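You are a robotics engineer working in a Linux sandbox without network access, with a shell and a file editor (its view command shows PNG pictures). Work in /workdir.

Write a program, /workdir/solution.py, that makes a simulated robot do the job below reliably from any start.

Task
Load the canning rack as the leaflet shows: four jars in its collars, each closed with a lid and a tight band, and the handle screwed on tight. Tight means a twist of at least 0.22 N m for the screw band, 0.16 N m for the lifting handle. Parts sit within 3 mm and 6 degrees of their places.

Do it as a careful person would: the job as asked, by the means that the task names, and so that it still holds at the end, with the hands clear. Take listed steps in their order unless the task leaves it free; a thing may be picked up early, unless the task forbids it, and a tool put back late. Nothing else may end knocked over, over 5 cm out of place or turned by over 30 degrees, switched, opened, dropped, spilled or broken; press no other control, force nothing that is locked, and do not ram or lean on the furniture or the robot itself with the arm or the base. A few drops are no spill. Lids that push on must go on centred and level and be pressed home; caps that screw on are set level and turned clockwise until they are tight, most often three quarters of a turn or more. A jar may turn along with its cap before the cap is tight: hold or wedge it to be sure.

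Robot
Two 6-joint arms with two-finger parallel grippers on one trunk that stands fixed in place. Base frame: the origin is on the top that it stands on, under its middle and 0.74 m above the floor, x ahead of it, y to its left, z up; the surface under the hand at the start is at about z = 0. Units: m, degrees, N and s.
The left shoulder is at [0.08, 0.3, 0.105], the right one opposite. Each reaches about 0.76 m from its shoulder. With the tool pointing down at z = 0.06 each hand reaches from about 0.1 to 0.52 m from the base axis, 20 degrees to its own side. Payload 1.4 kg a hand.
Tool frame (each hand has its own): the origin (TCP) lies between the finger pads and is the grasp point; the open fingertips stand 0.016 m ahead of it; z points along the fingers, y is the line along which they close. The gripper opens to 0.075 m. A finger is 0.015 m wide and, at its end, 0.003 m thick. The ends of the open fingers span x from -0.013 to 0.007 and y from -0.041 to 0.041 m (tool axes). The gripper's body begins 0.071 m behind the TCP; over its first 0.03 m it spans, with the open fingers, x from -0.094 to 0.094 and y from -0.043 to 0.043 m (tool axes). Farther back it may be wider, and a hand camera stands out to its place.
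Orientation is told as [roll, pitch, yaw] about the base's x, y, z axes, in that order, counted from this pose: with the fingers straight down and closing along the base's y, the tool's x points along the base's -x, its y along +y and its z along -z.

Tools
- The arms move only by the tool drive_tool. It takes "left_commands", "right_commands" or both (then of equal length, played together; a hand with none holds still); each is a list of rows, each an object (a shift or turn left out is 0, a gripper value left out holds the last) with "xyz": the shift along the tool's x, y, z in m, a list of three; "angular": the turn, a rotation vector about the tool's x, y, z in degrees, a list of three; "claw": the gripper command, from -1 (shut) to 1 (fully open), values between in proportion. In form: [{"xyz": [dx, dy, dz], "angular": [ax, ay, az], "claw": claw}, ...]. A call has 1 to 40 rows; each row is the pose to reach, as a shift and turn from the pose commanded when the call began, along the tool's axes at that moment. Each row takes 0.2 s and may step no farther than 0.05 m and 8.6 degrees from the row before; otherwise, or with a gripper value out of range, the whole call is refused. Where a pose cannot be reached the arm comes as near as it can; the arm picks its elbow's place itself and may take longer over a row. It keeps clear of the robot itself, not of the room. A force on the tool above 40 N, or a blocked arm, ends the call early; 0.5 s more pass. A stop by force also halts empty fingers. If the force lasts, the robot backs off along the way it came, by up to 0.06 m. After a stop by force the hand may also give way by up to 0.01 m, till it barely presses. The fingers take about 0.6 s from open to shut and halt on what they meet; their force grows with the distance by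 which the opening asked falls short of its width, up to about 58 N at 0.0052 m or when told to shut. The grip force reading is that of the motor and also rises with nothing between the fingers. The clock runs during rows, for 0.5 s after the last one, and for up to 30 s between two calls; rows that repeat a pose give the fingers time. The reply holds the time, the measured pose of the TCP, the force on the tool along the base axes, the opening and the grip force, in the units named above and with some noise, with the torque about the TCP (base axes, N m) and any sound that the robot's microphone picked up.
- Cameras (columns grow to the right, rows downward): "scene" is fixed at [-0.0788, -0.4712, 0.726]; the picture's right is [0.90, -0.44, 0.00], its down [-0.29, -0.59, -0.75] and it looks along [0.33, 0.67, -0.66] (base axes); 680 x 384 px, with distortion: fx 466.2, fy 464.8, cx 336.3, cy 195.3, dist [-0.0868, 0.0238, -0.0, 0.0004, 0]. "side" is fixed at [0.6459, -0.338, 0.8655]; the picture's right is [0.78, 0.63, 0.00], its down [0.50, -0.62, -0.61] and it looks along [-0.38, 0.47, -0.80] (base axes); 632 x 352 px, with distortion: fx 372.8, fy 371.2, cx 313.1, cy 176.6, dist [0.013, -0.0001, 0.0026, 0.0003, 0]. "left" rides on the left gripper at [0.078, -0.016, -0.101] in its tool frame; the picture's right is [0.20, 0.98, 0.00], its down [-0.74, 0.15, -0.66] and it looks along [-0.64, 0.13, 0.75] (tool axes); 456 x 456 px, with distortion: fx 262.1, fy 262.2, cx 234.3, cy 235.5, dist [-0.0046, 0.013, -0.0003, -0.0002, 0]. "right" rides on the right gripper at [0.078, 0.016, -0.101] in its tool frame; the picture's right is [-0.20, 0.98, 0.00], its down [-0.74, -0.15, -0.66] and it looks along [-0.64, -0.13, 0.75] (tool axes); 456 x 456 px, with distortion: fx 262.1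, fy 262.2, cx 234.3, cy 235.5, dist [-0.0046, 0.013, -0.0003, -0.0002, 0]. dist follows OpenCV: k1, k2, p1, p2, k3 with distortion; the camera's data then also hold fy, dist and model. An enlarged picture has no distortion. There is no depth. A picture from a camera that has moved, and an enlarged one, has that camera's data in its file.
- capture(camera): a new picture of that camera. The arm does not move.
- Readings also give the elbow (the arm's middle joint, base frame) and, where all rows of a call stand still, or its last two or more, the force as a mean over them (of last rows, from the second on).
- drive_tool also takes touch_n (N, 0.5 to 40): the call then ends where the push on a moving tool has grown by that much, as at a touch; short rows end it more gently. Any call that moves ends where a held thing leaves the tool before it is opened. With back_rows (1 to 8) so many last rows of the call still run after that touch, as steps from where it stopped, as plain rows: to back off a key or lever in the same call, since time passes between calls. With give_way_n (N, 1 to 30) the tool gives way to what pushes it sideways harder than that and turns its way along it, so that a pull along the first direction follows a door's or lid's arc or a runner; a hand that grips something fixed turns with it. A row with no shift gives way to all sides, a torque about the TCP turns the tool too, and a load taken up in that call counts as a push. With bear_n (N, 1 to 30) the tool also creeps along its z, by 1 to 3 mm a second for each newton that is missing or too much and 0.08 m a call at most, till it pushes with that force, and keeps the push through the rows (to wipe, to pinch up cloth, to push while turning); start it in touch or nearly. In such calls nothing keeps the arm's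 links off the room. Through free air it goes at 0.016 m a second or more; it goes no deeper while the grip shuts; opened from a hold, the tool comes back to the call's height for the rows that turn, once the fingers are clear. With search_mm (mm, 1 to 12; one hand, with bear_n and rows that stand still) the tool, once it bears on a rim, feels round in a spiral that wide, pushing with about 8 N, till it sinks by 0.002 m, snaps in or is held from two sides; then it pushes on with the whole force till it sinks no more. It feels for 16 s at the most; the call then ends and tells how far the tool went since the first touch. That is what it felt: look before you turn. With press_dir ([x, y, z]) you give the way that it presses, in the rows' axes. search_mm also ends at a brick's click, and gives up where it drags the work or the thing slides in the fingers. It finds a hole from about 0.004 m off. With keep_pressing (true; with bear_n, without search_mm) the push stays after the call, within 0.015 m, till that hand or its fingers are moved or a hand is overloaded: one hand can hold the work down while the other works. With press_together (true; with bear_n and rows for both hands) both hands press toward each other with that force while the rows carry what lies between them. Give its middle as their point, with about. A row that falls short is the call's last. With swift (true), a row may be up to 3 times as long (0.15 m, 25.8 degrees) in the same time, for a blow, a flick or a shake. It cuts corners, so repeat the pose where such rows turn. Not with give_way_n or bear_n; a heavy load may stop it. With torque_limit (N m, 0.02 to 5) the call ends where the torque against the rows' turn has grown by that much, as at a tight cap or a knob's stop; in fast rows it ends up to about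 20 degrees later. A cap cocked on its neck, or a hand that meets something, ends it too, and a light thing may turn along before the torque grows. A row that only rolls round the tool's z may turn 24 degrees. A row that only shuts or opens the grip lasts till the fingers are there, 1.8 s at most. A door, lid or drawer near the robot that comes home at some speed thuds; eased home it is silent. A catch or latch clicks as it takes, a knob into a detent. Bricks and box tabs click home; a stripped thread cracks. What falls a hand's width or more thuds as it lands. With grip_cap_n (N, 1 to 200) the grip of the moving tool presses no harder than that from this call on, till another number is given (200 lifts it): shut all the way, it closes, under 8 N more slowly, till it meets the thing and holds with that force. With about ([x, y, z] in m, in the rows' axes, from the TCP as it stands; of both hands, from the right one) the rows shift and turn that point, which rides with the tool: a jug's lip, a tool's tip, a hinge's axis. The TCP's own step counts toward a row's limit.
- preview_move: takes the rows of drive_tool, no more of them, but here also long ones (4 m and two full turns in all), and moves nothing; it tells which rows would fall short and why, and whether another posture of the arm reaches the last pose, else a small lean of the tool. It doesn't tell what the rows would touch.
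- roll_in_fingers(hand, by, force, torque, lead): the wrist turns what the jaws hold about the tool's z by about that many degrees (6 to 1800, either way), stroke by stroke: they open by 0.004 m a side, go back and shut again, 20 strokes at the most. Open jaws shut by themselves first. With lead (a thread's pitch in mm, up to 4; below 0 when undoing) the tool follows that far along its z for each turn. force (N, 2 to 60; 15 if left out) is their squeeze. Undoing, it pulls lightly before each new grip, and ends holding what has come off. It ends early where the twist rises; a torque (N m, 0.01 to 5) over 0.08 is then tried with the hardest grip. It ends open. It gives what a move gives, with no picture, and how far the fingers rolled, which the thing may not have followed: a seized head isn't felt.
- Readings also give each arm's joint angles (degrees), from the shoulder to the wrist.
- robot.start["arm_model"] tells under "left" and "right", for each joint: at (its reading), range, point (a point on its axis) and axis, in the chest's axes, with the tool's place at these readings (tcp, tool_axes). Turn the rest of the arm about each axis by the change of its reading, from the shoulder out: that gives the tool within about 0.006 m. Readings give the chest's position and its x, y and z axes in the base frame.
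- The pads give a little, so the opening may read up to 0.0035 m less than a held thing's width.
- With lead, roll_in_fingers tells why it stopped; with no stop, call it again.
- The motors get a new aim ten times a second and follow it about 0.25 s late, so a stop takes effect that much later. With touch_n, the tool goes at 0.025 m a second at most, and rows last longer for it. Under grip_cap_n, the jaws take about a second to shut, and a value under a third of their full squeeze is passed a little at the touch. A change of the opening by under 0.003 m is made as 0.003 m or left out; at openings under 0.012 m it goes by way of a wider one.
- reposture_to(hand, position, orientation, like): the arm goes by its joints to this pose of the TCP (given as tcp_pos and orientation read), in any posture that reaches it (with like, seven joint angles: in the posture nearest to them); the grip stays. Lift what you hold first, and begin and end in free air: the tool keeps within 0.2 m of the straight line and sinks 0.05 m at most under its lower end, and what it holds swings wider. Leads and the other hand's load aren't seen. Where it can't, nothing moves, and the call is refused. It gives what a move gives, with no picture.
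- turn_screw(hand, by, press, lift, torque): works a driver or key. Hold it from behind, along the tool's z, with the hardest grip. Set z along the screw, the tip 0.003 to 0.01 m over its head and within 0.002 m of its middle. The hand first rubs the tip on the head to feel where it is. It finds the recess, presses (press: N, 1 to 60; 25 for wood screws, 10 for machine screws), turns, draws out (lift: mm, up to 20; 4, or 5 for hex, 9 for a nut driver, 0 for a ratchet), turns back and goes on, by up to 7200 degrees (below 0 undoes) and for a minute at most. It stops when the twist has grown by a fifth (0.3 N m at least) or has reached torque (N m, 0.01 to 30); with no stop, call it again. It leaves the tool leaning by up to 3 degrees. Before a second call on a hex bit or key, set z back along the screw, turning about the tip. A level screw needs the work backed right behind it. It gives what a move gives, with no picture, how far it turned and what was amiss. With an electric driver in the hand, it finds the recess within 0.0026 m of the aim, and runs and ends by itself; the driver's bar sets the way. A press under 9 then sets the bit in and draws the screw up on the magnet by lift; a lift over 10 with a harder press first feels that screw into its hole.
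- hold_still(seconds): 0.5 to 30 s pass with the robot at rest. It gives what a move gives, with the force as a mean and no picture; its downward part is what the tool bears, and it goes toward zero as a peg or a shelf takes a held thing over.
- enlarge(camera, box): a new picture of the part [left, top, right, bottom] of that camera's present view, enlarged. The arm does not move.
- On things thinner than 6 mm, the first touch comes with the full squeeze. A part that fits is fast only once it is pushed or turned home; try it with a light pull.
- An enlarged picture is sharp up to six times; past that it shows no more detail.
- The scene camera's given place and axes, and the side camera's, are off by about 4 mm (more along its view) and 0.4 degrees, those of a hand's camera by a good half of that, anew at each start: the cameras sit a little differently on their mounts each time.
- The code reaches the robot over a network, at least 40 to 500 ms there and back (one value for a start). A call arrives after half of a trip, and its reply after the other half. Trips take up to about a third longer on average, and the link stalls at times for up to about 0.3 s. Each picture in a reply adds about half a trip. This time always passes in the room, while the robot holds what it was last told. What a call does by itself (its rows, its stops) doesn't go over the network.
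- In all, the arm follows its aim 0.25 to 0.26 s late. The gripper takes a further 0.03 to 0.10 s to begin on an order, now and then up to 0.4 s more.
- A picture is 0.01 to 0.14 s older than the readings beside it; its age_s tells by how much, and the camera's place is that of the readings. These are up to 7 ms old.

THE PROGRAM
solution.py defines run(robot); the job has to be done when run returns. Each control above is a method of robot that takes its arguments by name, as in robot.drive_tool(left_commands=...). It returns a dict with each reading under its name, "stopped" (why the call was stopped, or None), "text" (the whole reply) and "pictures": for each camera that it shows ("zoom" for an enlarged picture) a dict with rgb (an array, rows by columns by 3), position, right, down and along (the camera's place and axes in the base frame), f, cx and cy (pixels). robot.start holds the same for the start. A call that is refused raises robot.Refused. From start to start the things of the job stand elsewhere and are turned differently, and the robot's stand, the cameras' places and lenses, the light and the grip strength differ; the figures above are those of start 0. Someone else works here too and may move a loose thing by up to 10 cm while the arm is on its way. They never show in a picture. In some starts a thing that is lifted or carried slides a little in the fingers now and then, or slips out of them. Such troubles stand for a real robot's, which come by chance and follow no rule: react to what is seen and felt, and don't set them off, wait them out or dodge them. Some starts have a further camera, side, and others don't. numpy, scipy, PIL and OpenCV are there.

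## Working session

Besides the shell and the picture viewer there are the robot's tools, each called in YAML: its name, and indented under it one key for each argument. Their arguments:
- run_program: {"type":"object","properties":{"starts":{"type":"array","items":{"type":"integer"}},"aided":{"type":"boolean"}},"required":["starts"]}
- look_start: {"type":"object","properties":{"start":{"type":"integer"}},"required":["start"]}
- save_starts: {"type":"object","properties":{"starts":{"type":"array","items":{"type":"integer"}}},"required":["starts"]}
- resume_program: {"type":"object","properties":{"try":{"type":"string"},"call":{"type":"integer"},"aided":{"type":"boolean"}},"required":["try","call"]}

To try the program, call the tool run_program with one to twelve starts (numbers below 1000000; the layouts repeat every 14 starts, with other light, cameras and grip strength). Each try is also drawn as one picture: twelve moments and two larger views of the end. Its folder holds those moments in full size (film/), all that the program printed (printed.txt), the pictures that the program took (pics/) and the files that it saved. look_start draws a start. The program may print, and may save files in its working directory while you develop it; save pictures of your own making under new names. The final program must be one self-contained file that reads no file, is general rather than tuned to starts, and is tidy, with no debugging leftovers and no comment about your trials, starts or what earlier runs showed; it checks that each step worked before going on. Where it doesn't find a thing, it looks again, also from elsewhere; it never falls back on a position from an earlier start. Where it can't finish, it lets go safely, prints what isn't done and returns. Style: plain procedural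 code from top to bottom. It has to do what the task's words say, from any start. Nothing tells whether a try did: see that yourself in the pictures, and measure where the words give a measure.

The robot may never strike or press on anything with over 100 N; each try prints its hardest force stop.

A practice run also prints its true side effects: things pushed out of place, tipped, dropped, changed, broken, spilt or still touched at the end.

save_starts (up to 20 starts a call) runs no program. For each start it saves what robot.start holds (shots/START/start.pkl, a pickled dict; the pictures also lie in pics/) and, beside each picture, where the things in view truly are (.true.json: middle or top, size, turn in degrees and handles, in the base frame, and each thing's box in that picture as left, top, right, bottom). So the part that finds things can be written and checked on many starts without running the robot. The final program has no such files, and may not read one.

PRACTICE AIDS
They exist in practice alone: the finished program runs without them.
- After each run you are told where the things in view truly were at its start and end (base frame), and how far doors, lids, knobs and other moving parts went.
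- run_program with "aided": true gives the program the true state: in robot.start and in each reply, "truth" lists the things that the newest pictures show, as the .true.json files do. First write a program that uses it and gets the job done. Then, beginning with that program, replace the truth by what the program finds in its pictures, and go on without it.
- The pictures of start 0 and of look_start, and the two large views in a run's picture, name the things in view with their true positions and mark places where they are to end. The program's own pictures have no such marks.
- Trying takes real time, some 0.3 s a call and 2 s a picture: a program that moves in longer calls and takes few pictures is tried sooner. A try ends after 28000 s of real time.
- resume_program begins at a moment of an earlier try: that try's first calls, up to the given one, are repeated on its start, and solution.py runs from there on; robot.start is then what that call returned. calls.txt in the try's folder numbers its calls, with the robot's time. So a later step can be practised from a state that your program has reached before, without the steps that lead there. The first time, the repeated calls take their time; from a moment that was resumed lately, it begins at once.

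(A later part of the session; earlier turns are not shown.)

```bash
cd /workdir; cat src/p6_survey.py src/p7_carry.py
```

```text
# ---------------------------------------------------------------- surveying the bench

def look_from(world, arm, pose):
    travel(world, arm, pose, OPENING)
    view = look(arm)
    world["views"].append(view)
    if world["calibrated"]:
        note_bench(world, view)
        note_parts(world, view)
    else:
        world["chroma"][arm["hand"]] = bench_chroma([each for each in world["views"] if each["hand"] == arm["hand"]])
        note_bench(world, view)
    draw_map(world)


def survey(world, arm, inner, outer):
    """Look from near the arm's base and from farther out, at these swings; outward only where there is room."""
    stances = [(swing, [(0.15, 0.16, 5)]) for swing in inner]
    stances += [(swing, [(0.33 + min(swing + 45, 0) / 700, 0.17, 10), (0.28, 0.2, 20), (0.22, 0.22, 30)]) for swing in outer]
    for swing, choices in stances:
        poses = [stance(arm["hand"], swing, *choice) for choice in choices]
        poses = [pose for pose in poses if swing <= 0 or over_bench(world, arm, pose)]
        if poses:
            look_from(world, arm, poses[0])


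def first_sight_of_rack(world):
    for view in world["views"]:
        seen = sight_rack(view, on_level(view, [[view["lens"][0, 2], view["lens"][1, 2] / 2]], 0)[0], 0.2)
        if seen:
            yield levelled(seen)


def get_bearings(world):
    """Find the rack, calibrate both arms on it, and map the bench and the loose parts."""
    for shift in (0, 12, -12):
        for arm in world["arms"].values():
            survey(world, arm, [], [shift, shift - 35, shift - 60])
            survey(world, arm, np.add([-75, -38, 0, 25, 50, 75, 100], shift), [])
        seen = list(first_sight_of_rack(world))
        if seen:
            world["rack"] = seen[-1]
            if calibrate(world):
                break
    else:
        raise RuntimeError("the rack was not found")
    world["calibrated"] = True
    world["bare"][:] = False
    for view in world["views"]:
        arm = world["arms"][view["hand"]]
        view["pose"] = compose(true_pose(arm["hand"], arm["errors"], view["read"]), camera_mount(arm["hand"], arm["errors"]))
        note_bench(world, view)
    for view in world["views"]:
        note_parts(world, view)
    draw_map(world)
    touches = []
    for hand, arm in world["arms"].items():
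        survey(world, arm, [], [30, 60, 90])
        touch = feel_bench(world, arm)
        touches += [(hand, touch)] if touch else []
    adopt_errors(world, touches)


def loose_parts(world, kind, count):
    """The likeliest loose parts of a kind, that many at most; the bench is searched again if there are none."""
    for arm, shift in [(arm, shift) for shift in (15, 0, 8) for arm in world["arms"].values()] + [(None, None)]:
        parts = sorted((part for part in world["parts"] if part["kind"].endswith(kind)), key=lambda part: -part["merit"])
        if parts or arm is None:
            return parts[:count]
        survey(world, arm, np.add([90, 55, 20, -15, -50, -85], shift), np.add([-65, -35, -5, 25, 55, 80], shift))


# ---------------------------------------------------------------- keeping track of the rack

def rack_score(world, view, shifts, twists, slack):
    """How well the view bears out the tops in the four collars, with the rack shifted and twisted."""
    total = 0
    for slot, top in enumerate(world["load"]):
        arm = slot_foot(world, slot, top) - world["rack"][0]
        places = world["rack"][0] + shifts + arm + np.multiply.outer(twists, np.cross(UP, arm))
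        total = total + outline_score(view, top, places, UP, slack) / 4
    return total


def track_rack(world, view):
    """Follow a small move of the rack. Returns whether it was seen."""
    def score(values, slack):
        return rack_score(world, view, values * [0.0015, 0.0015, 0], values[:, 2] * 0.015, slack)

    values, best = climb(score, 3, 2.0)
    if best > 0.2:
        world["rack"] = world["rack"][0] + values * [0.0015, 0.0015, 0], turn(UP * values[2] * 0.015) @ world["rack"][1]
    return best > 0.2


def track_stud(world, view):
    """Find the rack's middle exactly, from the holes round the stud. Returns whether they were seen."""
    place, axes = world["rack"]
    pixels = find_holes(view, place, 0.04)
    if len(pixels) < 4:
        return False
    offsets = ((on_level(view, pixels, PLATE_TOP) - place) @ axes)[:, :2] % HOLE_PITCH - HOLE_PITCH / 2
    agreeing = max((np.linalg.norm(offsets - offset, axis=1) < 0.0015 for offset in offsets), key=sum)
    if agreeing.sum() >= 4:
        world["rack"] = place + axes[:, :2] @ offsets[agreeing].mean(0), axes
    return agreeing.sum() >= 4


def seek_rack(world, view):
    """Search the view widely for the rack with its load. Returns whether it was found."""
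    step = 0.002
    grid = level_grid(world["rack"][0], 0.2, step)
    layers = {top: np.array([outline_score(view, top, row + UP * SEAT[top], UP, 2.0) for row in grid.reshape(67, -1, 3)])
              .reshape(grid.shape[:2]) for top in set(world["load"])}
    choices = []
    for twist in np.radians(np.arange(-44, 45, 2)):
        axes = turn(UP * twist) @ world["rack"][1]
        scores = np.sort([ndimage.shift(layers[top], -place[:2] / step, order=1)
                          for top, place in zip(world["load"], collar_places((np.zeros(3), axes)))], 0)
        best = np.unravel_index(scores.sum(0).argmax(), grid.shape[:2])
        choices.append((scores.sum(0)[best], scores[1][best], grid[best], axes))
    _, third_best, place, axes = max(choices, key=lambda choice: choice[0])
    if third_best < 0.25:
        return False
    world["rack"] = place, axes
    track_rack(world, view)
    return True


def find_rack_again(world, arm):
    """Look for the rack from above, and from round about where it last stood. Returns the view that has it."""
    direction = bearing(arm["hand"], world["rack"][0])[0]
    for offset in np.r_[np.zeros((1, 3)), circle(0.07, 6)] @ turn(UP * direction).T:
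        lean = np.radians(np.clip(140 * (bearing(arm["hand"], world["rack"][0] + offset)[1] - 0.22), 15, 45))
        height = 0.19 if world["handle_on"] or (arm["held"] and arm["held"]["kind"] == "handle") else 0.17
        travel(world, arm, within_reach(arm, looking_pose(arm, world["rack"][0] + offset, height, lean, 0, np.radians(15))))
        view = look(arm)
        if seek_rack(world, view):
            return view
    raise RuntimeError("the rack was lost from sight")


# ---------------------------------------------------------------- choosing grips

LEANS = np.radians([0, 10, -10, 20, 28, 36])
ROLLS = np.radians(np.arange(-112, 113, 16))
HOVER = {"jar": 0.135, "lid": 0.118, "band": 0.118, "handle": 0.118, "fallen jar": 0.125}
COSTLY = 12
DETOUR = {"jar": 2, "lid": 6, "band": 1.5, "handle": 3}  # the cost of setting a part down to grip it anew
# How high over its seat a part may be let go; how far aside and how high it may be seen afterwards.
DROP = {"jar": 0.012, "lid": 0.01, "band": 0.005}
PLAY = {"jar": (0.006, 0.004), "lid": (0.007, 0.006), "band": (0.008, 0.004)}
UNDER = {"jar": "collar", "lid": "jar", "band": "lid"}


def tip_height(pose, opening):
    """The height of the lowest corner of the fingertips."""
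    tips = np.concatenate([(FINGER_CORNERS[:4] + [0, opening / 2, 0]) * [1, side, 1] for side in (-1, 1)])
    return pose[0][2] + (tips @ pose[1][2]).min()


def grip_pose(part, axes):
    """The pose with these axes in which a part is gripped, drawn back as far as what lies under it demands."""
    grip = GRIPS[part["kind"]]
    position = part["place"] + part["axis"] * grip["height"] - axes[:, 2] * grip["ahead"]
    floor = part.get("floor", part["place"][2] if part["place"][2] < 0.005 else 0)
    if part["kind"] == "handle":  # the fingers' slanted edges need room on the shaft
        position += part["axis"] * 0.009 * np.sign(part["axis"] @ axes[:, 0])
    return position + axes[:, 2] * max(floor - tip_height((position, axes), grip["opening"]), 0) / axes[2, 2], axes


def held_by(pose, part, grip=None):
    """The part in the frame of a tool at this pose, whose axes are kept as those that hold it level."""
    return {**moved_part(invert(pose), part), "level": pose[1], "grip": grip or part["kind"]}


def way_up(arm, pose, kind):
    """The highest pose straight above this one that the arm reaches, and the pose to hover at."""
    height = max(HOVER[kind], pose[0][2] + 0.04)
    above = [(at_height(pose[0], z), pose[1]) for z in np.linspace(height, pose[0][2] + 0.035, 7)]
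    back = 0.5 * (height - pose[0][2]) * pose[1][:, 2] * [1, 1, 0] / pose[1][2, 2]
    return (next((each for each in above if reaches(arm, each, 0.04)), None),
            within_reach(arm, (at_height(pose[0] + back, height), pose[1])))


def pose_cost(world, arm, obstacles, pose, held):
    """How crowded and how strained the way down to a pose is, with open fingers and with the part in them."""
    room = joint_room(joints_for(arm, pose))
    above, hover = way_up(arm, pose, held["kind"]) if room > 0.05 else (None, None)
    if above is None:
        return np.inf
    balls = tool_balls(arm, GRIPS[held["kind"]]["opening"], held)
    way = joint_path([joints_for(arm, each) for each in (pose, above, hover)], np.radians(12))
    costs = [crowding(world, obstacles, arm_balls(arm, q, balls)) for q in way[1:]]
    costs.append(crowding(world, obstacles, arm_balls(arm, way[0], hand_balls(arm["hand"], GRIPS[held["kind"]]["opening"]))))
    failures = sum(np.linalg.norm(pose[0] - other[0]) < 0.02 and np.linalg.norm(turn_between(pose[1], other[1])) < 0.5
                   for other in world["failed"])
    return max(costs) + max(1 - room / 0.2, 0) + 0.1 * abs(way[0][5]) + 5 * apart(above[0], hover[0]) + 2 * failures ** 2


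def best_pose(world, arm, held, middle):
    """The least cost of having the held part level with its middle at a point, and the pose for that."""
    obstacles = obstacles_for(world, arm, middle, parked=True)
    yaw = bearing(arm["hand"], middle)[0] - np.arctan2(-held["level"][0, 1], held["level"][1, 1])
    poses = [(middle - axes @ middle_of(held), axes) for axes in (turn(UP * (yaw + roll)) @ held["level"] for roll in ROLLS)]
    return min(((pose_cost(world, arm, obstacles, pose, held), pose) for pose in poses), key=lambda choice: choice[0])


def grip_choices(world, part):
    """For each arm and lean: the arm, the cost of holding an upright part where it is, and the pose."""
    return [(arm, *best_pose(world, arm, held_by(grip_pose(part, tool_axes(0, lean)), part), part["place"]))
            for arm in world["arms"].values() for lean in LEANS]


def next_errand(world, parts, slots):
    """The part to fetch next, the arm and pose to grip it with, and its slot; no slot means: bring it nearer."""
    kind = parts[0]["kind"]
    sources = [grip_choices(world, part) for part in parts]
    targets = [grip_choices(world, upright(kind, slot_foot(world, slot, kind))) for slot in slots]
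    leaning = np.tile((LEANS / np.radians(20)) ** 2 + 0.3 * (LEANS != 0), 2)
    errands = {}
    for i, source in enumerate(sources):
        lifting = leaning + [cost for _, cost, _ in source]
        for j, target in enumerate(targets):
            direct = lifting + leaning + [cost for _, cost, _ in target]
            detour = lifting.min() + min(leaning + [cost for _, cost, _ in target]) + DETOUR[kind]
            best = direct.argmin() if direct.min() <= detour else lifting.argmin()
            errands[i, j] = (min(direct.min(), detour, 1000), lifting[best] - leaning[best], leaning[best],
                             (parts[i], source[best][0], source[best][2], slots[j] if direct.min() <= detour else None))
    pairs = zip(*linear_sum_assignment([[errands[i, j][0] for j in range(len(slots))] for i in range(len(parts))]))
    _, lifting, _, errand = min((errands[pair] for pair in pairs), key=lambda each: each[1] - 0.5 * each[2])
    if lifting > COSTLY:
        forget(world, errand[0])
        raise RuntimeError(f"no {kind} can be gripped without knocking something")
    return errand


def free_spot(world, arms, kind):
    """The roomiest place on the bench that these arms reach well."""
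    room = np.minimum(np.minimum(world["to_low"], world["to_tall"] - 0.05), 0.12)
    for x, y, radius, top in obstacles_for(world, arms[0])[0]:
        room = np.minimum(room, np.hypot(MAP_GRID[..., 0] - x, MAP_GRID[..., 1] - y) - radius - min(top, 0.1) / 3)
    room = np.minimum(room, 0.09 if kind == "handle" else 0.065)
    for arm in arms:
        distance = np.linalg.norm(MAP_GRID - arm_base(arm["hand"]), axis=2)
        room -= np.maximum(0.12 - MAP_GRID[..., 0], 0)
        room -= 0.4 * np.maximum(distance - 0.41, 0) + 0.02 * np.abs(distance - 0.3) + (distance > 0.5)
    return MAP_GRID[np.unravel_index(room.argmax(), room.shape)]


# ---------------------------------------------------------------- picking up and setting down

def raised(pose, by):
    return pose[0] + UP * by, pose[1]


def holds(arm, grip=None):
    """Whether the fingers stand as far apart as the held part is wide."""
    return abs(reading(arm, "gripper_width") - GRIPS[grip or arm["held"]["grip"]]["width"]) < 0.0045


def rise(arm, kind):
    """Go straight up and on to the hovering height. Returns why it stopped, or None."""
    now = tcp_pose(arm)
    above, hover = way_up(arm, now, kind)
    steps = [] if above is None else [(position, now[1]) for position in np.linspace(now[0], above[0], 4)[1:]]
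    return follow(arm, [joints_for(arm, pose) for pose in steps + [hover]], 0.018)


def look_round(world, arm):
    view = look(arm)
    note_bench(world, view)
    note_parts(world, view)
    draw_map(world)
    return view


def recount_slots(world, arm, kind):
    """Look over the whole rack for parts of this kind that have come to sit in open slots."""
    view = find_rack_again(world, arm)
    for slot in open_slots(world, kind):
        seen = fit_resting(view, upright(kind, set_down_place(world, slot, kind)))
        if seen["score"] > LEAST_SCORE[kind] and has_colour(view, colours_in(world, view), kind, seen["place"]):
            world["load"][slot] = kind


def let_slip(world, arm):
    """The part has left the fingers: open them and see where it went."""
    kind, arm["held"] = arm["held"]["kind"], None
    set_fingers(arm, OPENING)
    here = at_height(tcp_pose(arm)[0], 0)
    travel(world, arm, within_reach(arm, looking_pose(arm, here, 0.17, np.radians(15))))
    look_round(world, arm)
    if kind in UNDER and over_rack(world, here, 0.05):
        recount_slots(world, arm, kind)


def seen_again(world, arm, part):
    """A loose part as a new look from here has it, or None if it is no longer in its place."""
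    forget(world, part)
    view = look_round(world, arm)
    seen = next((other for other in world["parts"] if clashes(part, other)), None) or fit_resting(view, part)
    same = seen["kind"] == part["kind"] and apart(seen["place"], part["place"]) < 0.012
    return seen if same and seen["score"] > 0.28 else None


def close_on(arm, part, pose):
    """Go down from above to a part, correcting the pose by a close look, and grip it. Returns whether it is held."""
    kind, grip = part["kind"], GRIPS[part["kind"]]
    above, hover = way_up(arm, pose, kind)
    top = HEIGHT.get(kind, 0.012)
    clear = part["place"][2] + top + 0.011 - tip_height(pose, grip["opening"])
    if slide(arm, above or hover, claw=claw_for(grip["opening"])) or slide(arm, raised(grip_pose(part, pose[1]), clear)):
        return False
    view = look_at(arm, middle_of(part) + UP * 0.7 * top, 0.07 if kind == "handle" else 0.045)
    seen = fit_resting(view, part, kind in ("lid", "band"))
    pose = grip_pose(seen, turn(UP * np.cross(part["axis"], seen["axis"])[2]) @ pose[1])
    to_bench = tip_height(pose, grip["opening"]) < 0.0045
    if seen["score"] < 0.25 or settle(arm, raised(pose, clear)) > 0.005:
        return False
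    left = creep(arm, pose, -UP, 0.003 * to_bench)
    if left < 0.005:
        settle(arm, raised(pose, (left + 0.0005) * to_bench), 0.0012, 2)
        set_fingers(arm, 0, grip_cap_n=grip["force"])
        if holds(arm, kind):
            arm["held"] = held_by(pose, seen)
        else:
            set_fingers(arm, grip["opening"])
    return arm["held"] is not None


def pick_up(world, arm, part, pose):
    """Grip a loose part and lift it. Returns whether it is in the hand."""
    kind, held, planned = part["kind"], held_by(pose, part), part["axis"]
    travel(world, arm, way_up(arm, pose, kind)[1], OPENING)
    if not over_rack(world, part["place"]):
        part = seen_again(world, arm, part)
    world["failed"].append(pose)
    if part is None or pose_cost(world, arm, obstacles_for(world, arm, middle_of(part)), pose, held) > 2 * COSTLY:
        return False
    gripped = close_on(arm, part, (pose[0], turn(UP * np.cross(planned, part["axis"])[2]) @ pose[1]))
    forget(world, part)
    rise(arm, kind)
    if not gripped:
        look_round(world, arm)
    elif holds(arm):
        world["failed"].pop()
    else:
        let_slip(world, arm)
    return arm["held"] is not None


def measure_held(arm):
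    """See where exactly the held part sits in the fingers. Returns whether it is still held level."""
    pose = tcp_pose(arm)
    part = moved_part(pose, arm["held"])
    if part["kind"] == "handle":
        view = {**look_at(arm, middle_of(part), 0.055), "held": None}
        knob = fit_knob(view, part, pose[1].T[:2])
        seen = fit_socket(view, knob if knob["score"] > 0.12 else part, pose[1].T[:2])
    else:
        view = {**look_at(arm, part["place"] + 0.6 * UP * HEIGHT[part["kind"]], 0.045), "held": None}
        seen = fit_held(view, part, pose[1][:, 1])
    if seen["score"] > 0.25:
        arm["held"] = moved_part(invert(pose), seen)
    tilt = np.cross(arm["held"]["level"] @ arm["held"]["axis"], UP)
    if part["kind"] == "handle" or np.linalg.norm(tilt) < np.radians(3):
        return True
    arm["held"]["level"] = turn(tilt) @ arm["held"]["level"]
    return False


def lower(arm, pose, clear, close=0.005):
    """Come to rest that far above a pose, then go down till it touches. Returns the height left."""
    if slide(arm, raised(pose, clear), 0.015) or settle(arm, raised(pose, clear), 0.0005) > 0.005:
        return np.inf
    return creep(arm, pose, -UP, 0.003, close)


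def feel_home(arm, pose):
    """Feel round for the opening with a held part that rests on a rim. Returns the height left."""
    drive(arm, [{}] * 3, bear_n=4, search_mm=4, press_dir=(-UP @ tcp_pose(arm)[1]).tolist())
    drive(arm, [{}] * 8, give_way_n=1)
    return tcp_pose(arm)[0][2] - pose[0][2]


def let_go(arm):
    """Open the fingers and go up. Returns the part as it was left."""
    part = moved_part(tcp_pose(arm), arm["held"])
    arm["held"] = None
    set_fingers(arm, min(GRIPS[part["grip"]]["width"] + 0.016, OPENING))
    rise(arm, part["kind"])
    return part


def set_aside(world, arm, taker):
    """Set the held part down on a free spot of the bench where the arm taker reaches it."""
    held = arm["held"]
    slope = (held["level"] @ held["axis"])[2]
    height = slope * LENGTH.get(held["kind"], 0) / 2 + RADIUS.get(held["kind"], 0.009) * np.sqrt(max(1 - slope ** 2, 0))
    cost, pose = best_pose(world, arm, held, at_height(free_spot(world, [arm, taker], held["kind"]), height))
    if cost > COSTLY:
        cost, pose = best_pose(world, arm, held, at_height(free_spot(world, [arm], held["kind"]), height))
    above, hover = way_up(arm, pose, held["kind"])
    if travel(world, arm, hover):
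        return let_slip(world, arm)
    if (slide(arm, above or hover) or lower(arm, pose, 0.02, 0.012) > 0.02) and holds(arm):
        world["failed"].append(pose)
        rise(arm, held["kind"])
        raise RuntimeError(f"the {held['kind']} could not be set down")
    if not holds(arm):
        return let_slip(world, arm)
    part = let_go(arm)
    part = part if part["kind"] == "handle" else upright(part["kind"], at_height(part["place"], 0))
    world["parts"].append({**part, "merit": 0})
    look_round(world, arm)


def open_slots(world, kind):
    return [slot for slot, top in enumerate(world["load"]) if top == UNDER[kind]]


def set_down_place(world, slot, kind):
    return slot_foot(world, slot, kind) + UP * THREAD_TRAVEL * (kind == "band")


def look_into_slot(world, arm, slot, hover):
    """What is topmost in the slot, seen from beside it so that the held part hides none of it; or None."""
    sides = [within_reach(arm, (hover[0] + side * 0.06 * hover[1][:, 1] - 0.012 * hover[1][:, 0] * [1, 1, 0], hover[1]))
             for side in (-1, 1)]
    obstacles, balls = obstacles_for(world, arm, parked=True), tool_balls(arm)
    pose = min(sides, key=lambda side: crowding(world, obstacles, arm_balls(arm, joints_for(arm, side), balls))
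               + 10 * apart(side[0], world["rack"][0]) - 30 * abs((side[0] - hover[0]) @ hover[1][:, 1]))
    if travel(world, arm, pose):
        return None
    track_rack(world, look(arm))
    top = upright(world["load"][slot], slot_foot(world, slot, world["load"][slot]))
    view = look_at(arm, top["place"] + UP * HEIGHT[top["kind"]], 0.045)
    seen = fit_resting(view, top)
    in_sight = lookup(view, ~hand_mask(view), outline(top["kind"], top["place"], UP, view["pose"][0])[0]).mean()
    return seen if seen["score"] > np.clip(0.4 * in_sight, 0.15, 0.28) else None


def put_in_slot(world, arm, slot):
    """Put the held part into its place in the rack. Returns whether it is seen to sit there."""
    kind, under = arm["held"]["kind"], world["load"][slot]
    seat = set_down_place(world, slot, kind)[2]
    for _ in range(5):
        cost, pose = best_pose(world, arm, arm["held"], set_down_place(world, slot, kind))
        if cost > COSTLY or not holds(arm) or world["load"][slot] != under:
            break
        above, hover = way_up(arm, pose, kind)
        below = look_into_slot(world, arm, slot, hover)
        if not holds(arm):
            break
        if below is None:
            world["failed"].append(pose)
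            recount_slots(world, arm, kind)
            continue
        if slide(arm, hover) or not measure_held(arm):
            continue
        pose = at_height(below["place"], seat) - pose[1] @ arm["held"]["place"], pose[1]
        slide(arm, above)
        left = lower(arm, pose, SEAT[under] + HEIGHT[under] + 0.008 - seat, DROP[kind])
        if kind != "lid" and DROP[kind] <= left < 0.025 and holds(arm):
            left = feel_home(arm, pose)
        if left < DROP[kind] and holds(arm):
            let_go(arm)
            return sits_in_slot(world, arm, slot, upright(kind, at_height(below["place"], seat)))
        world["failed"].append(pose)
        rise(arm, kind)
    if holds(arm):
        set_aside(world, arm, nearer_arm(world, world["rack"][0]))
    else:
        let_slip(world, arm)
    return False


def sits_in_slot(world, arm, slot, part):
    """Check a part that was just let go. One that sits askew is listed as loose, to be taken again."""
    kind = part["kind"]
    view = look_at(arm, part["place"] + UP * HEIGHT[kind], 0.06)
    places = level_grid(part["place"], 0.015, 0.001).reshape(-1, 3)
    seen = fit_part(view, upright(kind, places[outline_score(view, kind, places, UP, 4).argmax()]), depth=kind != "jar")
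    if seen["score"] < 0.25 or not has_colour(view, colours_in(world, view), kind, seen["place"]):
        look_round(world, arm)
        recount_slots(world, arm, kind)
    elif apart(seen["place"], part["place"]) > PLAY[kind][0] or seen["place"][2] > part["place"][2] + PLAY[kind][1]:
        world["parts"].append({**seen, "merit": 2, "floor": (SEAT["jar"] + HEIGHT["jar"] + 0.001) * (kind != "jar")})
    else:
        world["load"][slot] = kind
    return world["load"][slot] == kind


def nearer_arm(world, point):
    return min(world["arms"].values(), key=lambda arm: bearing(arm["hand"], point)[1])


def stand_up(world, jar):
    """Grip a fallen jar with the fingers slanting toward its foot, and set it down on that foot."""
    arm = nearer_arm(world, jar["place"])
    lean = np.radians(np.clip(140 * (bearing(arm["hand"], jar["place"])[1] - 0.37), 0, 35))
    travel(world, arm, within_reach(arm, looking_pose(arm, middle_of(jar), 0.14, lean)), OPENING)
    forget(world, jar)
    look_round(world, arm)
    choices = []
    for jar, arm, slant in product([part for part in world["parts"] if part["kind"] == "fallen jar"],
                                   world["arms"].values(), (46, 38, 30, 24, -14, -22, -30, -38)):
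        toward = -np.sign(slant) * jar["axis"]
        pose = grip_pose(jar, tool_axes(np.arctan2(toward[1], toward[0]), np.radians(slant)))
        lean = np.clip(slant - 90 * np.sign(slant), -42, 52)
        cost = pose_cost(world, arm, obstacles_for(world, arm, middle_of(jar), True), pose, held_by(pose, jar))
        choices.append((cost + (90 - abs(slant - lean)) / 8, jar, arm, pose, lean))
    if choices:
        cost, jar, arm, pose, lean = min(choices, key=lambda choice: choice[0])
        if cost > COSTLY:
            raise RuntimeError("a fallen jar is out of reach")
        if pick_up(world, arm, jar, pose):
            arm["held"].update(kind="jar", level=tool_axes(0, np.radians(lean)))
            set_aside(world, arm, nearer_arm(world, world["rack"][0]))


def fill_slot(world, kind):
    """Fetch one part of this kind and put it into the rack, or at least nearer to it."""
    slots = open_slots(world, kind)
    parts = loose_parts(world, kind, len(slots))
    if not parts:
        raise RuntimeError(f"no further {kind} was found")
    fallen = [part for part in parts if part["kind"] != kind]
    if fallen:
        return stand_up(world, fallen[0])
    part, arm, pose, slot = next_errand(world, parts, slots)
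    if not pick_up(world, arm, part, pose):
        return
    if slot is None:
        set_aside(world, arm, nearer_arm(world, world["rack"][0]))
    else:
        put_in_slot(world, arm, slot)
```

```bash
cd /workdir; cat src/p8_screw.py src/p9_run.py
```

```text
# ---------------------------------------------------------------- screwing

# For each thread: the grip, the opening between strokes, the TCP's height over the part's foot, and the pitch.
THREADS = {"band": {"grip": "band", "opening": 0.068, "height": 0.016, "pitch": 0.004},
           "handle": {"grip": "knob", "opening": 0.046, "height": 0.098, "pitch": 0.00125}}


def turning_range(world, arm, centre, opening):
    """The yaws from and to which the upright hand can turn clockwise about a point in one stroke."""
    obstacles, balls = obstacles_for(world, arm, centre, parked=True), hand_balls(arm["hand"], opening)
    yaws = bearing(arm["hand"], centre)[0] + np.radians(np.arange(130, -131, -5))
    good = []
    for yaw in yaws:
        q = joints_for(arm, (centre, tool_axes(yaw)))
        near, _, _, hemmed = gaps(world, obstacles, arm_balls(arm, q, balls))
        good.append(joint_room(q) > 0.06 and near > 0.004 and hemmed > 0)
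    labels, count = ndimage.label(good)
    run = yaws[labels == 1 + np.argmax(np.bincount(labels)[1:])] if count else yaws[:1]
    return run[0], run[-1]


def turner_for(world, centre, opening):
    """The arm with the longest stroke about a point, and that stroke's first and last yaw."""
    arm, first, last = max(((arm, *turning_range(world, arm, centre, opening)) for arm in world["arms"].values()),
                           key=lambda choice: choice[1] - choice[2] - bearing(choice[0]["hand"], centre)[1])
    if first - last < np.radians(35):
        raise RuntimeError("no hand has room to turn at the rack")
    return arm, first, last


def yaw_now(arm):
    """The hand's yaw, counted so that it does not jump within the wrist's range."""
    position, axes = tcp_pose(arm)
    direction = bearing(arm["hand"], position)[0]
    return direction + wrap(np.arctan2(-axes[0, 1], axes[1, 1]) - direction)


def turn_about(arm, centre, yaw, step=7.0, **options):
    """Turn the hand about the vertical through centre to this yaw. Returns why it stopped, or None."""
    start, (position, axes) = read_pose(arm["reply"], arm["hand"]), tcp_pose(arm)
    angle = yaw - yaw_now(arm)
    spins = [turn(UP * each) for each in np.linspace(0, angle, min(int(abs(np.degrees(angle)) / step) + 2, 41))[1:]]
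    poses = [(centre + spin @ (position - centre), spin @ axes) for spin in spins]
    return drive(arm, [row_to(start, forward(arm["hand"], joints_for(arm, pose))) for pose in poses], **options)


def pushing(arm, pose, force):
    """The pose to command so that the soft joints, held at this pose, push with that force."""
    q = joints_for(arm, pose)
    tip = forward(arm["hand"], q)[0]
    torques = np.array([(forward(arm["hand"], q + 1e-5 * joint)[0] - tip) @ force / 1e-5 for joint in np.eye(6)])
    return forward(arm["hand"], q + torques / JOINT_STIFFNESS)


def wedge_and_turn(arm, angle):
    """Turn the gripped band while its jar is pressed down and wedged sideways in the collar.

    Returns in how many quarters of the turn the band bore a firm twist.
    """
    position, axes = tcp_pose(arm)

    def command(spin, side):
        turned = turn(-UP * spin) @ axes
        return pushing(arm, (position, turned), turned[:, 0] * side)

    drive(arm, [{}] * 6, bear_n=30)
    stages = [(0, 0)] + [(spin, 5) for spin in np.linspace(0, angle, 5)] + [(angle, 0)]
    twists = []
    for before, after in zip(stages, stages[1:]):
        rows = [row_to(command(*before), command(*stage)) for stage in np.linspace(before, after, 6)[1:]]
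        if drive(arm, rows, bear_n=30 if after[1] else 15):
            break
        twists.append(reading(arm, "moment")[2])
    drive(arm, [{}] * 6, bear_n=2)
    return sum(twist > 0.15 for twist in twists[1:5])


def straddle(world, kind, foot_of):
    """Bring an open hand down round a part that was set on its thread; foot_of() tells where that is.

    Returns the arm, the first and last yaw of its stroke, and the part as seen.
    """
    thread = THREADS[kind]
    for _ in range(3):
        arm, first, last = turner_for(world, foot_of() + UP * thread["height"], thread["opening"])
        above, hover = way_up(arm, (foot_of() + UP * thread["height"], tool_axes(first)), kind)
        travel(world, arm, hover, thread["opening"])
        seen = sight_on_thread(arm, upright(kind, foot_of()), True)
        if seen["score"] > 0.3:
            slide(arm, above or hover)
            lower(arm, (seen["place"] + UP * (thread["height"] + 0.002), tool_axes(first)), 0.025)
            return arm, first, last, seen
        find_rack_again(world, arm)
    raise RuntimeError(f"the {kind} is not to be seen on its thread")


def sight_on_thread(arm, part, from_afar=False):
    """The part on its thread as a new look has it; of a band close by, the height is measured too."""
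    view = look_at(arm, part["place"] + UP * 0.9 * THREADS[part["kind"]]["height"], 0.045)
    if part["kind"] == "band":
        return fit_part(view, part, depth=not from_afar)
    return fit_knob(view, part, np.eye(3)[:2], 0.01 if from_afar else 0.004)


def screw_down(arm, first, last, part, turned=0.0):
    """Run a part down its thread stroke by stroke, tighten it, and leave it."""
    kind, thread = part["kind"], THREADS[part["kind"]]
    per_metre = 2 * np.pi / thread["pitch"]
    needed = THREAD_TRAVEL * per_metre + np.radians(80)
    stopped, firm, tight = None, 0, False
    for _ in range(int(2 * needed / (first - last)) + 8):
        part = sight_on_thread(arm, part)
        height = part["place"][2] - SEAT[kind]
        if part["score"] < 0.25:
            break
        settle(arm, (part["place"] + UP * (thread["height"] + 0.002 - 0.6 * np.clip(height, 0, THREAD_TRAVEL)), tool_axes(first)))
        if kind == "band" and height > 0.002:  # the thread may take some turning to catch
            needed = max(needed, turned + height * per_metre + np.radians(130))
        seated = height < 0.0025 and (turned > needed or bool(stopped))
        set_fingers(arm, 0, grip_cap_n=200 if seated else 25)
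        if not holds(arm, thread["grip"]):
            break
        start = yaw_now(arm)
        if seated and kind == "band":
            firm += wedge_and_turn(arm, min(first - last, np.radians(48)))
            tight = firm >= 3
        else:
            drive(arm, [{}] * 3, bear_n=12)
            if kind == "band":
                turn_about(arm, part["place"], max(last, first - max(needed + 0.2 - turned, 2)), bear_n=12)
            elif seated:
                tight = bool(turn_about(arm, part["place"], max(last, first - np.radians(80)), 2.5, bear_n=12, torque_limit=0.28))
            else:
                stopped = turn_about(arm, part["place"], last, bear_n=12, torque_limit=0.16)
        stroke = start - yaw_now(arm)
        turned += stroke
        set_fingers(arm, thread["opening"])
        if tight:
            break
        turn_about(arm, part["place"], first, 7.8)
        part["place"] = at_height(part["place"], SEAT[kind] + max(height - stroke / per_metre, 0))
    set_fingers(arm, thread["opening"])
    rise(arm, kind)
    if not tight:
        raise RuntimeError(f"the {kind} would not screw down tight")


def screw_band(world, slot):
    screw_down(*straddle(world, "band", lambda: set_down_place(world, slot, "band")))
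    world["tight"].add(slot)


# ---------------------------------------------------------------- the handle

KNOB_IN_HAND = np.array([-0.003, 0.0, GRIPS["knob"]["ahead"]])


def knob_grip(handle, toward):
    """The pose whose fingers lie along the handle and hold its knob, with the camera on the side toward."""
    y = unit(np.cross(-handle["axis"], toward))
    axes = np.stack([np.cross(y, -handle["axis"]), y, -handle["axis"]], 1)
    return handle["place"] + handle["axis"] * GRIPS["knob"]["height"] - axes @ KNOB_IN_HAND, axes


def knob_grips(held):
    """The other hand's grips on the knob that keep clear of the hand on the shaft, in that hand's frame."""
    giving, taking = (np.concatenate([hand_balls(hand, GRIPS[grip]["opening"]) for hand in HANDS]) for grip in ("handle", "knob"))
    grips = [knob_grip(held, knob_grip(held, -UP)[1] @ turn(UP * spin)[:, 0]) for spin in np.radians([0, 35, -35, 70, -70])]
    return [grip for grip in grips if ball_gap(giving, np.c_[grip[0] + taking[:, :3] @ grip[1].T, taking[:, 3]]) > 0.008]


def shaft_grip(world, arm, handle):
    """The least cost of gripping the lying handle by its shaft, and the pose for that."""
    obstacles = obstacles_for(world, arm, middle_of(handle), parked=True)
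    along = unit(handle["axis"] * [1, 1, 0])
    fingers = hand_balls(arm["hand"], GRIPS["handle"]["width"])
    choices = [(np.inf, None)]
    for way, lean, tilt in product((0, 180), (0, 12, -12, 24, -24, 34), (0, 10, -10, 20, -20)):
        axes = turn(along * np.radians(tilt)) @ tool_axes(np.arctan2(along[1], along[0]) + np.radians(way), np.radians(lean))
        pose = grip_pose(handle, axes)
        held = held_by(pose, handle)
        if ball_gap(fingers, part_balls(held)[[0, -1]]) > 0 and knob_grips(held):
            choices.append((pose_cost(world, arm, obstacles, pose, held) + (lean / 25) ** 2 + (tilt / 14) ** 2, pose))
    return min(choices, key=lambda choice: choice[0])


def backed(pose, by):
    return pose[0] - by * pose[1][:, 2], pose[1]


def meeting(world, giver, taker):
    """The two hands' poses for passing the handle, where both arms have the most room."""
    plain, grips = knob_grip(giver["held"], -UP), knob_grips(giver["held"])
    balls = hand_balls(taker["hand"], GRIPS["knob"]["opening"])
    choices = []
    for x, y, z, heading, lean, twist in product((0.22, 0.3, 0.38), (-0.07, 0, 0.07), (0.2, 0.26), (30, 55, 80, 105),
                                                 (35, 55, 75, 95), range(60, 301, 30)):
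        axes = tool_axes(-SIDE[taker["hand"]] * np.radians(heading), np.radians(lean)) @ turn(UP * np.radians(twist))
        pose = compose((np.array([x, y, z]), axes), invert(plain))
        room = joint_room(joints_for(giver, pose))
        for grip in grips * bool(room > 0.1):
            choices.append((min(room, joint_room(joints_for(taker, compose(pose, grip)))), pose, compose(pose, grip)))
    obstacles = [obstacles_for(world, arm, parked=True) for arm in (giver, taker)]

    def cost(choice):
        joints = [[joints_for(arm, backed(pose, by)) for by in (0, 0.06)] for arm, pose in zip((giver, taker), choice[1:])]
        giving, taking = arm_balls(giver, joints[0][0], tool_balls(giver)), arm_balls(taker, joints[1][0], balls)
        links = min(ball_gap(giving[-9:], taking), ball_gap(giving, taking[-9:]))
        lowest = min((each[:-8, 2] - each[:-8, 3]).min() for each in (giving, taking))
        return (crowding(world, obstacles[0], giving) + crowding(world, obstacles[1], taking) + 100 * max(0.03 - links, 0)
                + 100 * max(0.1 - lowest, 0) + 10 * max(0.4 - min(map(joint_room, joints[0] + joints[1])), 0))

    best = min(sorted(choices, key=lambda choice: -choice[0])[:80], key=cost, default=None)
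    if best is None or cost(best) > 6:
        raise RuntimeError("the hands have no room to pass the handle")
    return best[1:]


def hand_over(world, giver, taker):
    """Pass the handle from the hand that holds its shaft to the other, which takes its knob."""
    poses = meeting(world, giver, taker)
    travel(world, giver, poses[0])
    for _ in range(3):
        if not holds(giver):
            let_slip(world, giver)
            return False
        handle = moved_part(tcp_pose(giver), giver["held"])
        pose = knob_grip(handle, poses[1][1][:, 0])
        go_to(world, taker, backed(pose, 0.06), GRIPS["knob"]["opening"])
        slide(taker, backed(pose, 0.035))
        seen = fit_knob(look_at(taker, handle["place"] + 0.095 * handle["axis"], 0.045), handle, pose[1].T[:2])
        handle = seen if seen["score"] > 0.25 else handle
        pose = knob_grip(handle, pose[1][:, 0])
        settle(taker, backed(pose, 0.035))
        if creep(taker, pose, pose[1][:, 2], 0) < 0.006:
            settle(taker, pose, 0.001, 2)
            set_fingers(taker, 0, grip_cap_n=GRIPS["knob"]["force"])
        if holds(taker, "knob"):
            giver["held"], taker["held"] = None, {**held_by(pose, handle, "knob"), "level": TOOL_DOWN}
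            set_fingers(giver, 0.04)
            slide(giver, backed(tcp_pose(giver), 0.06))
            return True
        set_fingers(taker, GRIPS["knob"]["opening"])
        slide(taker, backed(pose, 0.06))
    set_aside(world, giver, giver)
    return False


def with_socket_at(arm, point, yaw):
    """The most upright pose that the arm reaches with the held handle's socket at a point, or None."""
    axes = turn(np.cross(tool_axes(yaw) @ arm["held"]["axis"], UP)) @ tool_axes(yaw)
    direction = bearing(arm["hand"], point)[0]
    leaning = [turn(lean * np.array([np.sin(direction), -np.cos(direction), 0])) @ axes for lean in np.radians(np.arange(0, 31, 2))]
    return next((pose for pose in ((point - each @ arm["held"]["place"], each) for each in leaning) if reaches(arm, pose, 0.05)), None)


def way_to_stud(arm, stud, yaws):
    """The poses down to the stud at the first of these yaws that allows them all, the last one upright."""
    for yaw in yaws:
        way = [with_socket_at(arm, at_height(stud, z), yaw) for z in (0.088, 0.075, 0.06, 0.045, 0.03, SEAT["handle"] + THREAD_TRAVEL)]
        if all(way) and (way[-2][1] @ arm["held"]["axis"])[2] > 0.999:
            return way, yaw
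    raise RuntimeError("the stud is out of reach")


def sits_on_stud(world, arm, pose):
    """Whether the held handle has sunk to this pose and its socket is seen right over the stud."""
    view = look_at(arm, world["rack"][0], 0.045)
    track_stud(world, view)
    seat = at_height(world["rack"][0], SEAT["handle"] + THREAD_TRAVEL)
    places = level_grid(seat, 0.01, 0.0005).reshape(-1, 3)
    scores = outline_score({**view, "held": None}, "socket", places, UP, 1.5)
    return tcp_pose(arm)[0][2] < pose[0][2] + 0.004 and scores.max() > 0.25 and apart(places[scores.argmax()], seat) < 0.0018


def put_on_stud(world, arm, first, last):
    """Set the handle, held by its knob, on the stud. Returns whether it sits there."""
    for _ in range(4):
        way, yaw = way_to_stud(arm, world["rack"][0], np.arange(first, last + 0.5, -0.2))
        if travel(world, arm, way[0]) or not holds(arm):
            break
        measure_held(arm)
        if not track_rack(world, look(arm)):
            find_rack_again(world, arm)
            continue
        way, yaw = way_to_stud(arm, world["rack"][0], np.arange(yaw, last + 0.5, -0.2))
        follow(arm, [joints_for(arm, pose) for pose in way[:4]], 0.012)
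        measure_held(arm)
        track_stud(world, look_at(arm, world["rack"][0], 0.045))
        way, yaw = way_to_stud(arm, world["rack"][0], np.arange(yaw, last + 0.5, -0.2))
        lower(arm, way[-1], 0.012)
        if holds(arm) and sits_on_stud(world, arm, way[-1]):
            return True
        if holds(arm) and feel_home(arm, way[-1]) < 0.004 and sits_on_stud(world, arm, way[-1]):
            return True
        follow(arm, [joints_for(arm, pose) for pose in [raised(tcp_pose(arm), 0.015)] + way[-3::-1]], 0.015)
    if holds(arm):
        set_aside(world, arm, other_arm(world, arm))
    else:
        let_slip(world, arm)
    return False


def mount_handle(world):
    """Do the next thing that brings the handle on to the stud and makes it tight."""
    thread = THREADS["handle"]
    if world["handle_on"]:
        screw_down(*straddle(world, "handle", lambda: at_height(world["rack"][0], SEAT["handle"] + THREAD_TRAVEL / 2)))
        world["tight"].add("handle")
        return
    handles = loose_parts(world, "handle", 1)
    if not handles:
        raise RuntimeError("the handle was not found")
    grips = {hand: shaft_grip(world, arm, handles[0]) for hand, arm in world["arms"].items()}
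    plans = []
    for taker in world["arms"].values():
        first, last = turning_range(world, taker, at_height(world["rack"][0], SEAT["handle"] + 0.104), thread["opening"])
        slowness = 8 / (first - last) if first - last > 1 else np.inf
        plans += [(grips[arm["hand"]][0] + slowness + DETOUR["handle"] * (arm is taker), arm, taker, first, last)
                  for arm in world["arms"].values()]
    cost, arm, taker, first, last = min(plans, key=lambda plan: plan[0])
    if cost > 2 * COSTLY:
        forget(world, handles[0])
        raise RuntimeError("the handle or the stud is out of reach")
    if not pick_up(world, arm, handles[0], grips[arm["hand"]][1]):
        return
    if arm is taker:
        set_aside(world, arm, other_arm(world, arm))
    elif hand_over(world, arm, taker) and put_on_stud(world, taker, first, last):
        handle = upright("handle", at_height(world["rack"][0], SEAT["handle"] + THREAD_TRAVEL - thread["pitch"] / 2))
        world["handle_on"], start = True, yaw_now(taker)
        drive(taker, [{}] * 3, bear_n=8)
        turn_about(taker, handle["place"], last, bear_n=8, torque_limit=0.16)
        taker["held"], turned = None, start - yaw_now(taker)
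        set_fingers(taker, thread["opening"])
        turn_about(taker, handle["place"], first, 7.8)
        screw_down(taker, first, last, handle, turned)
        world["tight"].add("handle")


# ---------------------------------------------------------------- the job

def make_world(robot):
    nothing = np.zeros(MAP_GRID.shape[:2])
    return {"arms": make_arms(robot), "rack": None, "calibrated": False, "views": [], "chroma": {}, "parts": [],
            "bare": nothing > 0, "to_tall": nothing, "to_low": nothing, "to_pot": nothing, "walls": (-1, 1), "failed": [],
            "load": ["collar"] * 4, "handle_on": False, "tight": set()}


def left_to_do(world):
    """What is not done yet, in the leaflet's order."""
    stack = ["collar", "jar", "lid", "band"]
    missing = [kind for kind in stack for top in world["load"] if stack.index(top) < stack.index(kind) and kind != "band"]
    return missing + ["band"] * len({0, 1, 2, 3} - world["tight"]) + ["handle"] * ("handle" not in world["tight"])


def take_next_step(world):
    kind = left_to_do(world)[0]
    loose = [slot for slot, top in enumerate(world["load"]) if top == "band" and slot not in world["tight"]]
    if not world["calibrated"]:
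        get_bearings(world)
    elif loose:
        screw_band(world, loose[0])
    elif kind == "handle":
        mount_handle(world)
    else:
        fill_slot(world, kind)


def free_hands(world):
    """Set down whatever is held, and draw both arms away from the work."""
    for arm in world["arms"].values():
        if arm["held"]:
            set_aside(world, arm, arm)
    for arm in world["arms"].values():
        park(world, arm)


def work(world, troubles):
    """Take step after step. Returns why the job cannot be finished, or None when it is done."""
    failures = 0
    for _ in range(60):
        try:
            if failures:
                free_hands(world)
            take_next_step(world)
            failures = 0
        except troubles as trouble:
            failures += 1
            if failures == 3:
                return str(trouble)
        if not left_to_do(world):
            return None
    return "too many attempts failed"


def run(robot):
    world = make_world(robot)
    troubles = (RuntimeError, robot.Refused)
    reason = work(world, troubles)
    if reason:
        print(f"Not finished, as {reason}. Still to be fitted: {', '.join(left_to_do(world))}.")
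    else:
        print("The rack is loaded: four jars with lids and tight bands, and the handle is tight.")
    try:
        free_hands(world)
    except troubles as trouble:
        print(f"The hands could not be drawn clear, as {trouble}.")
```

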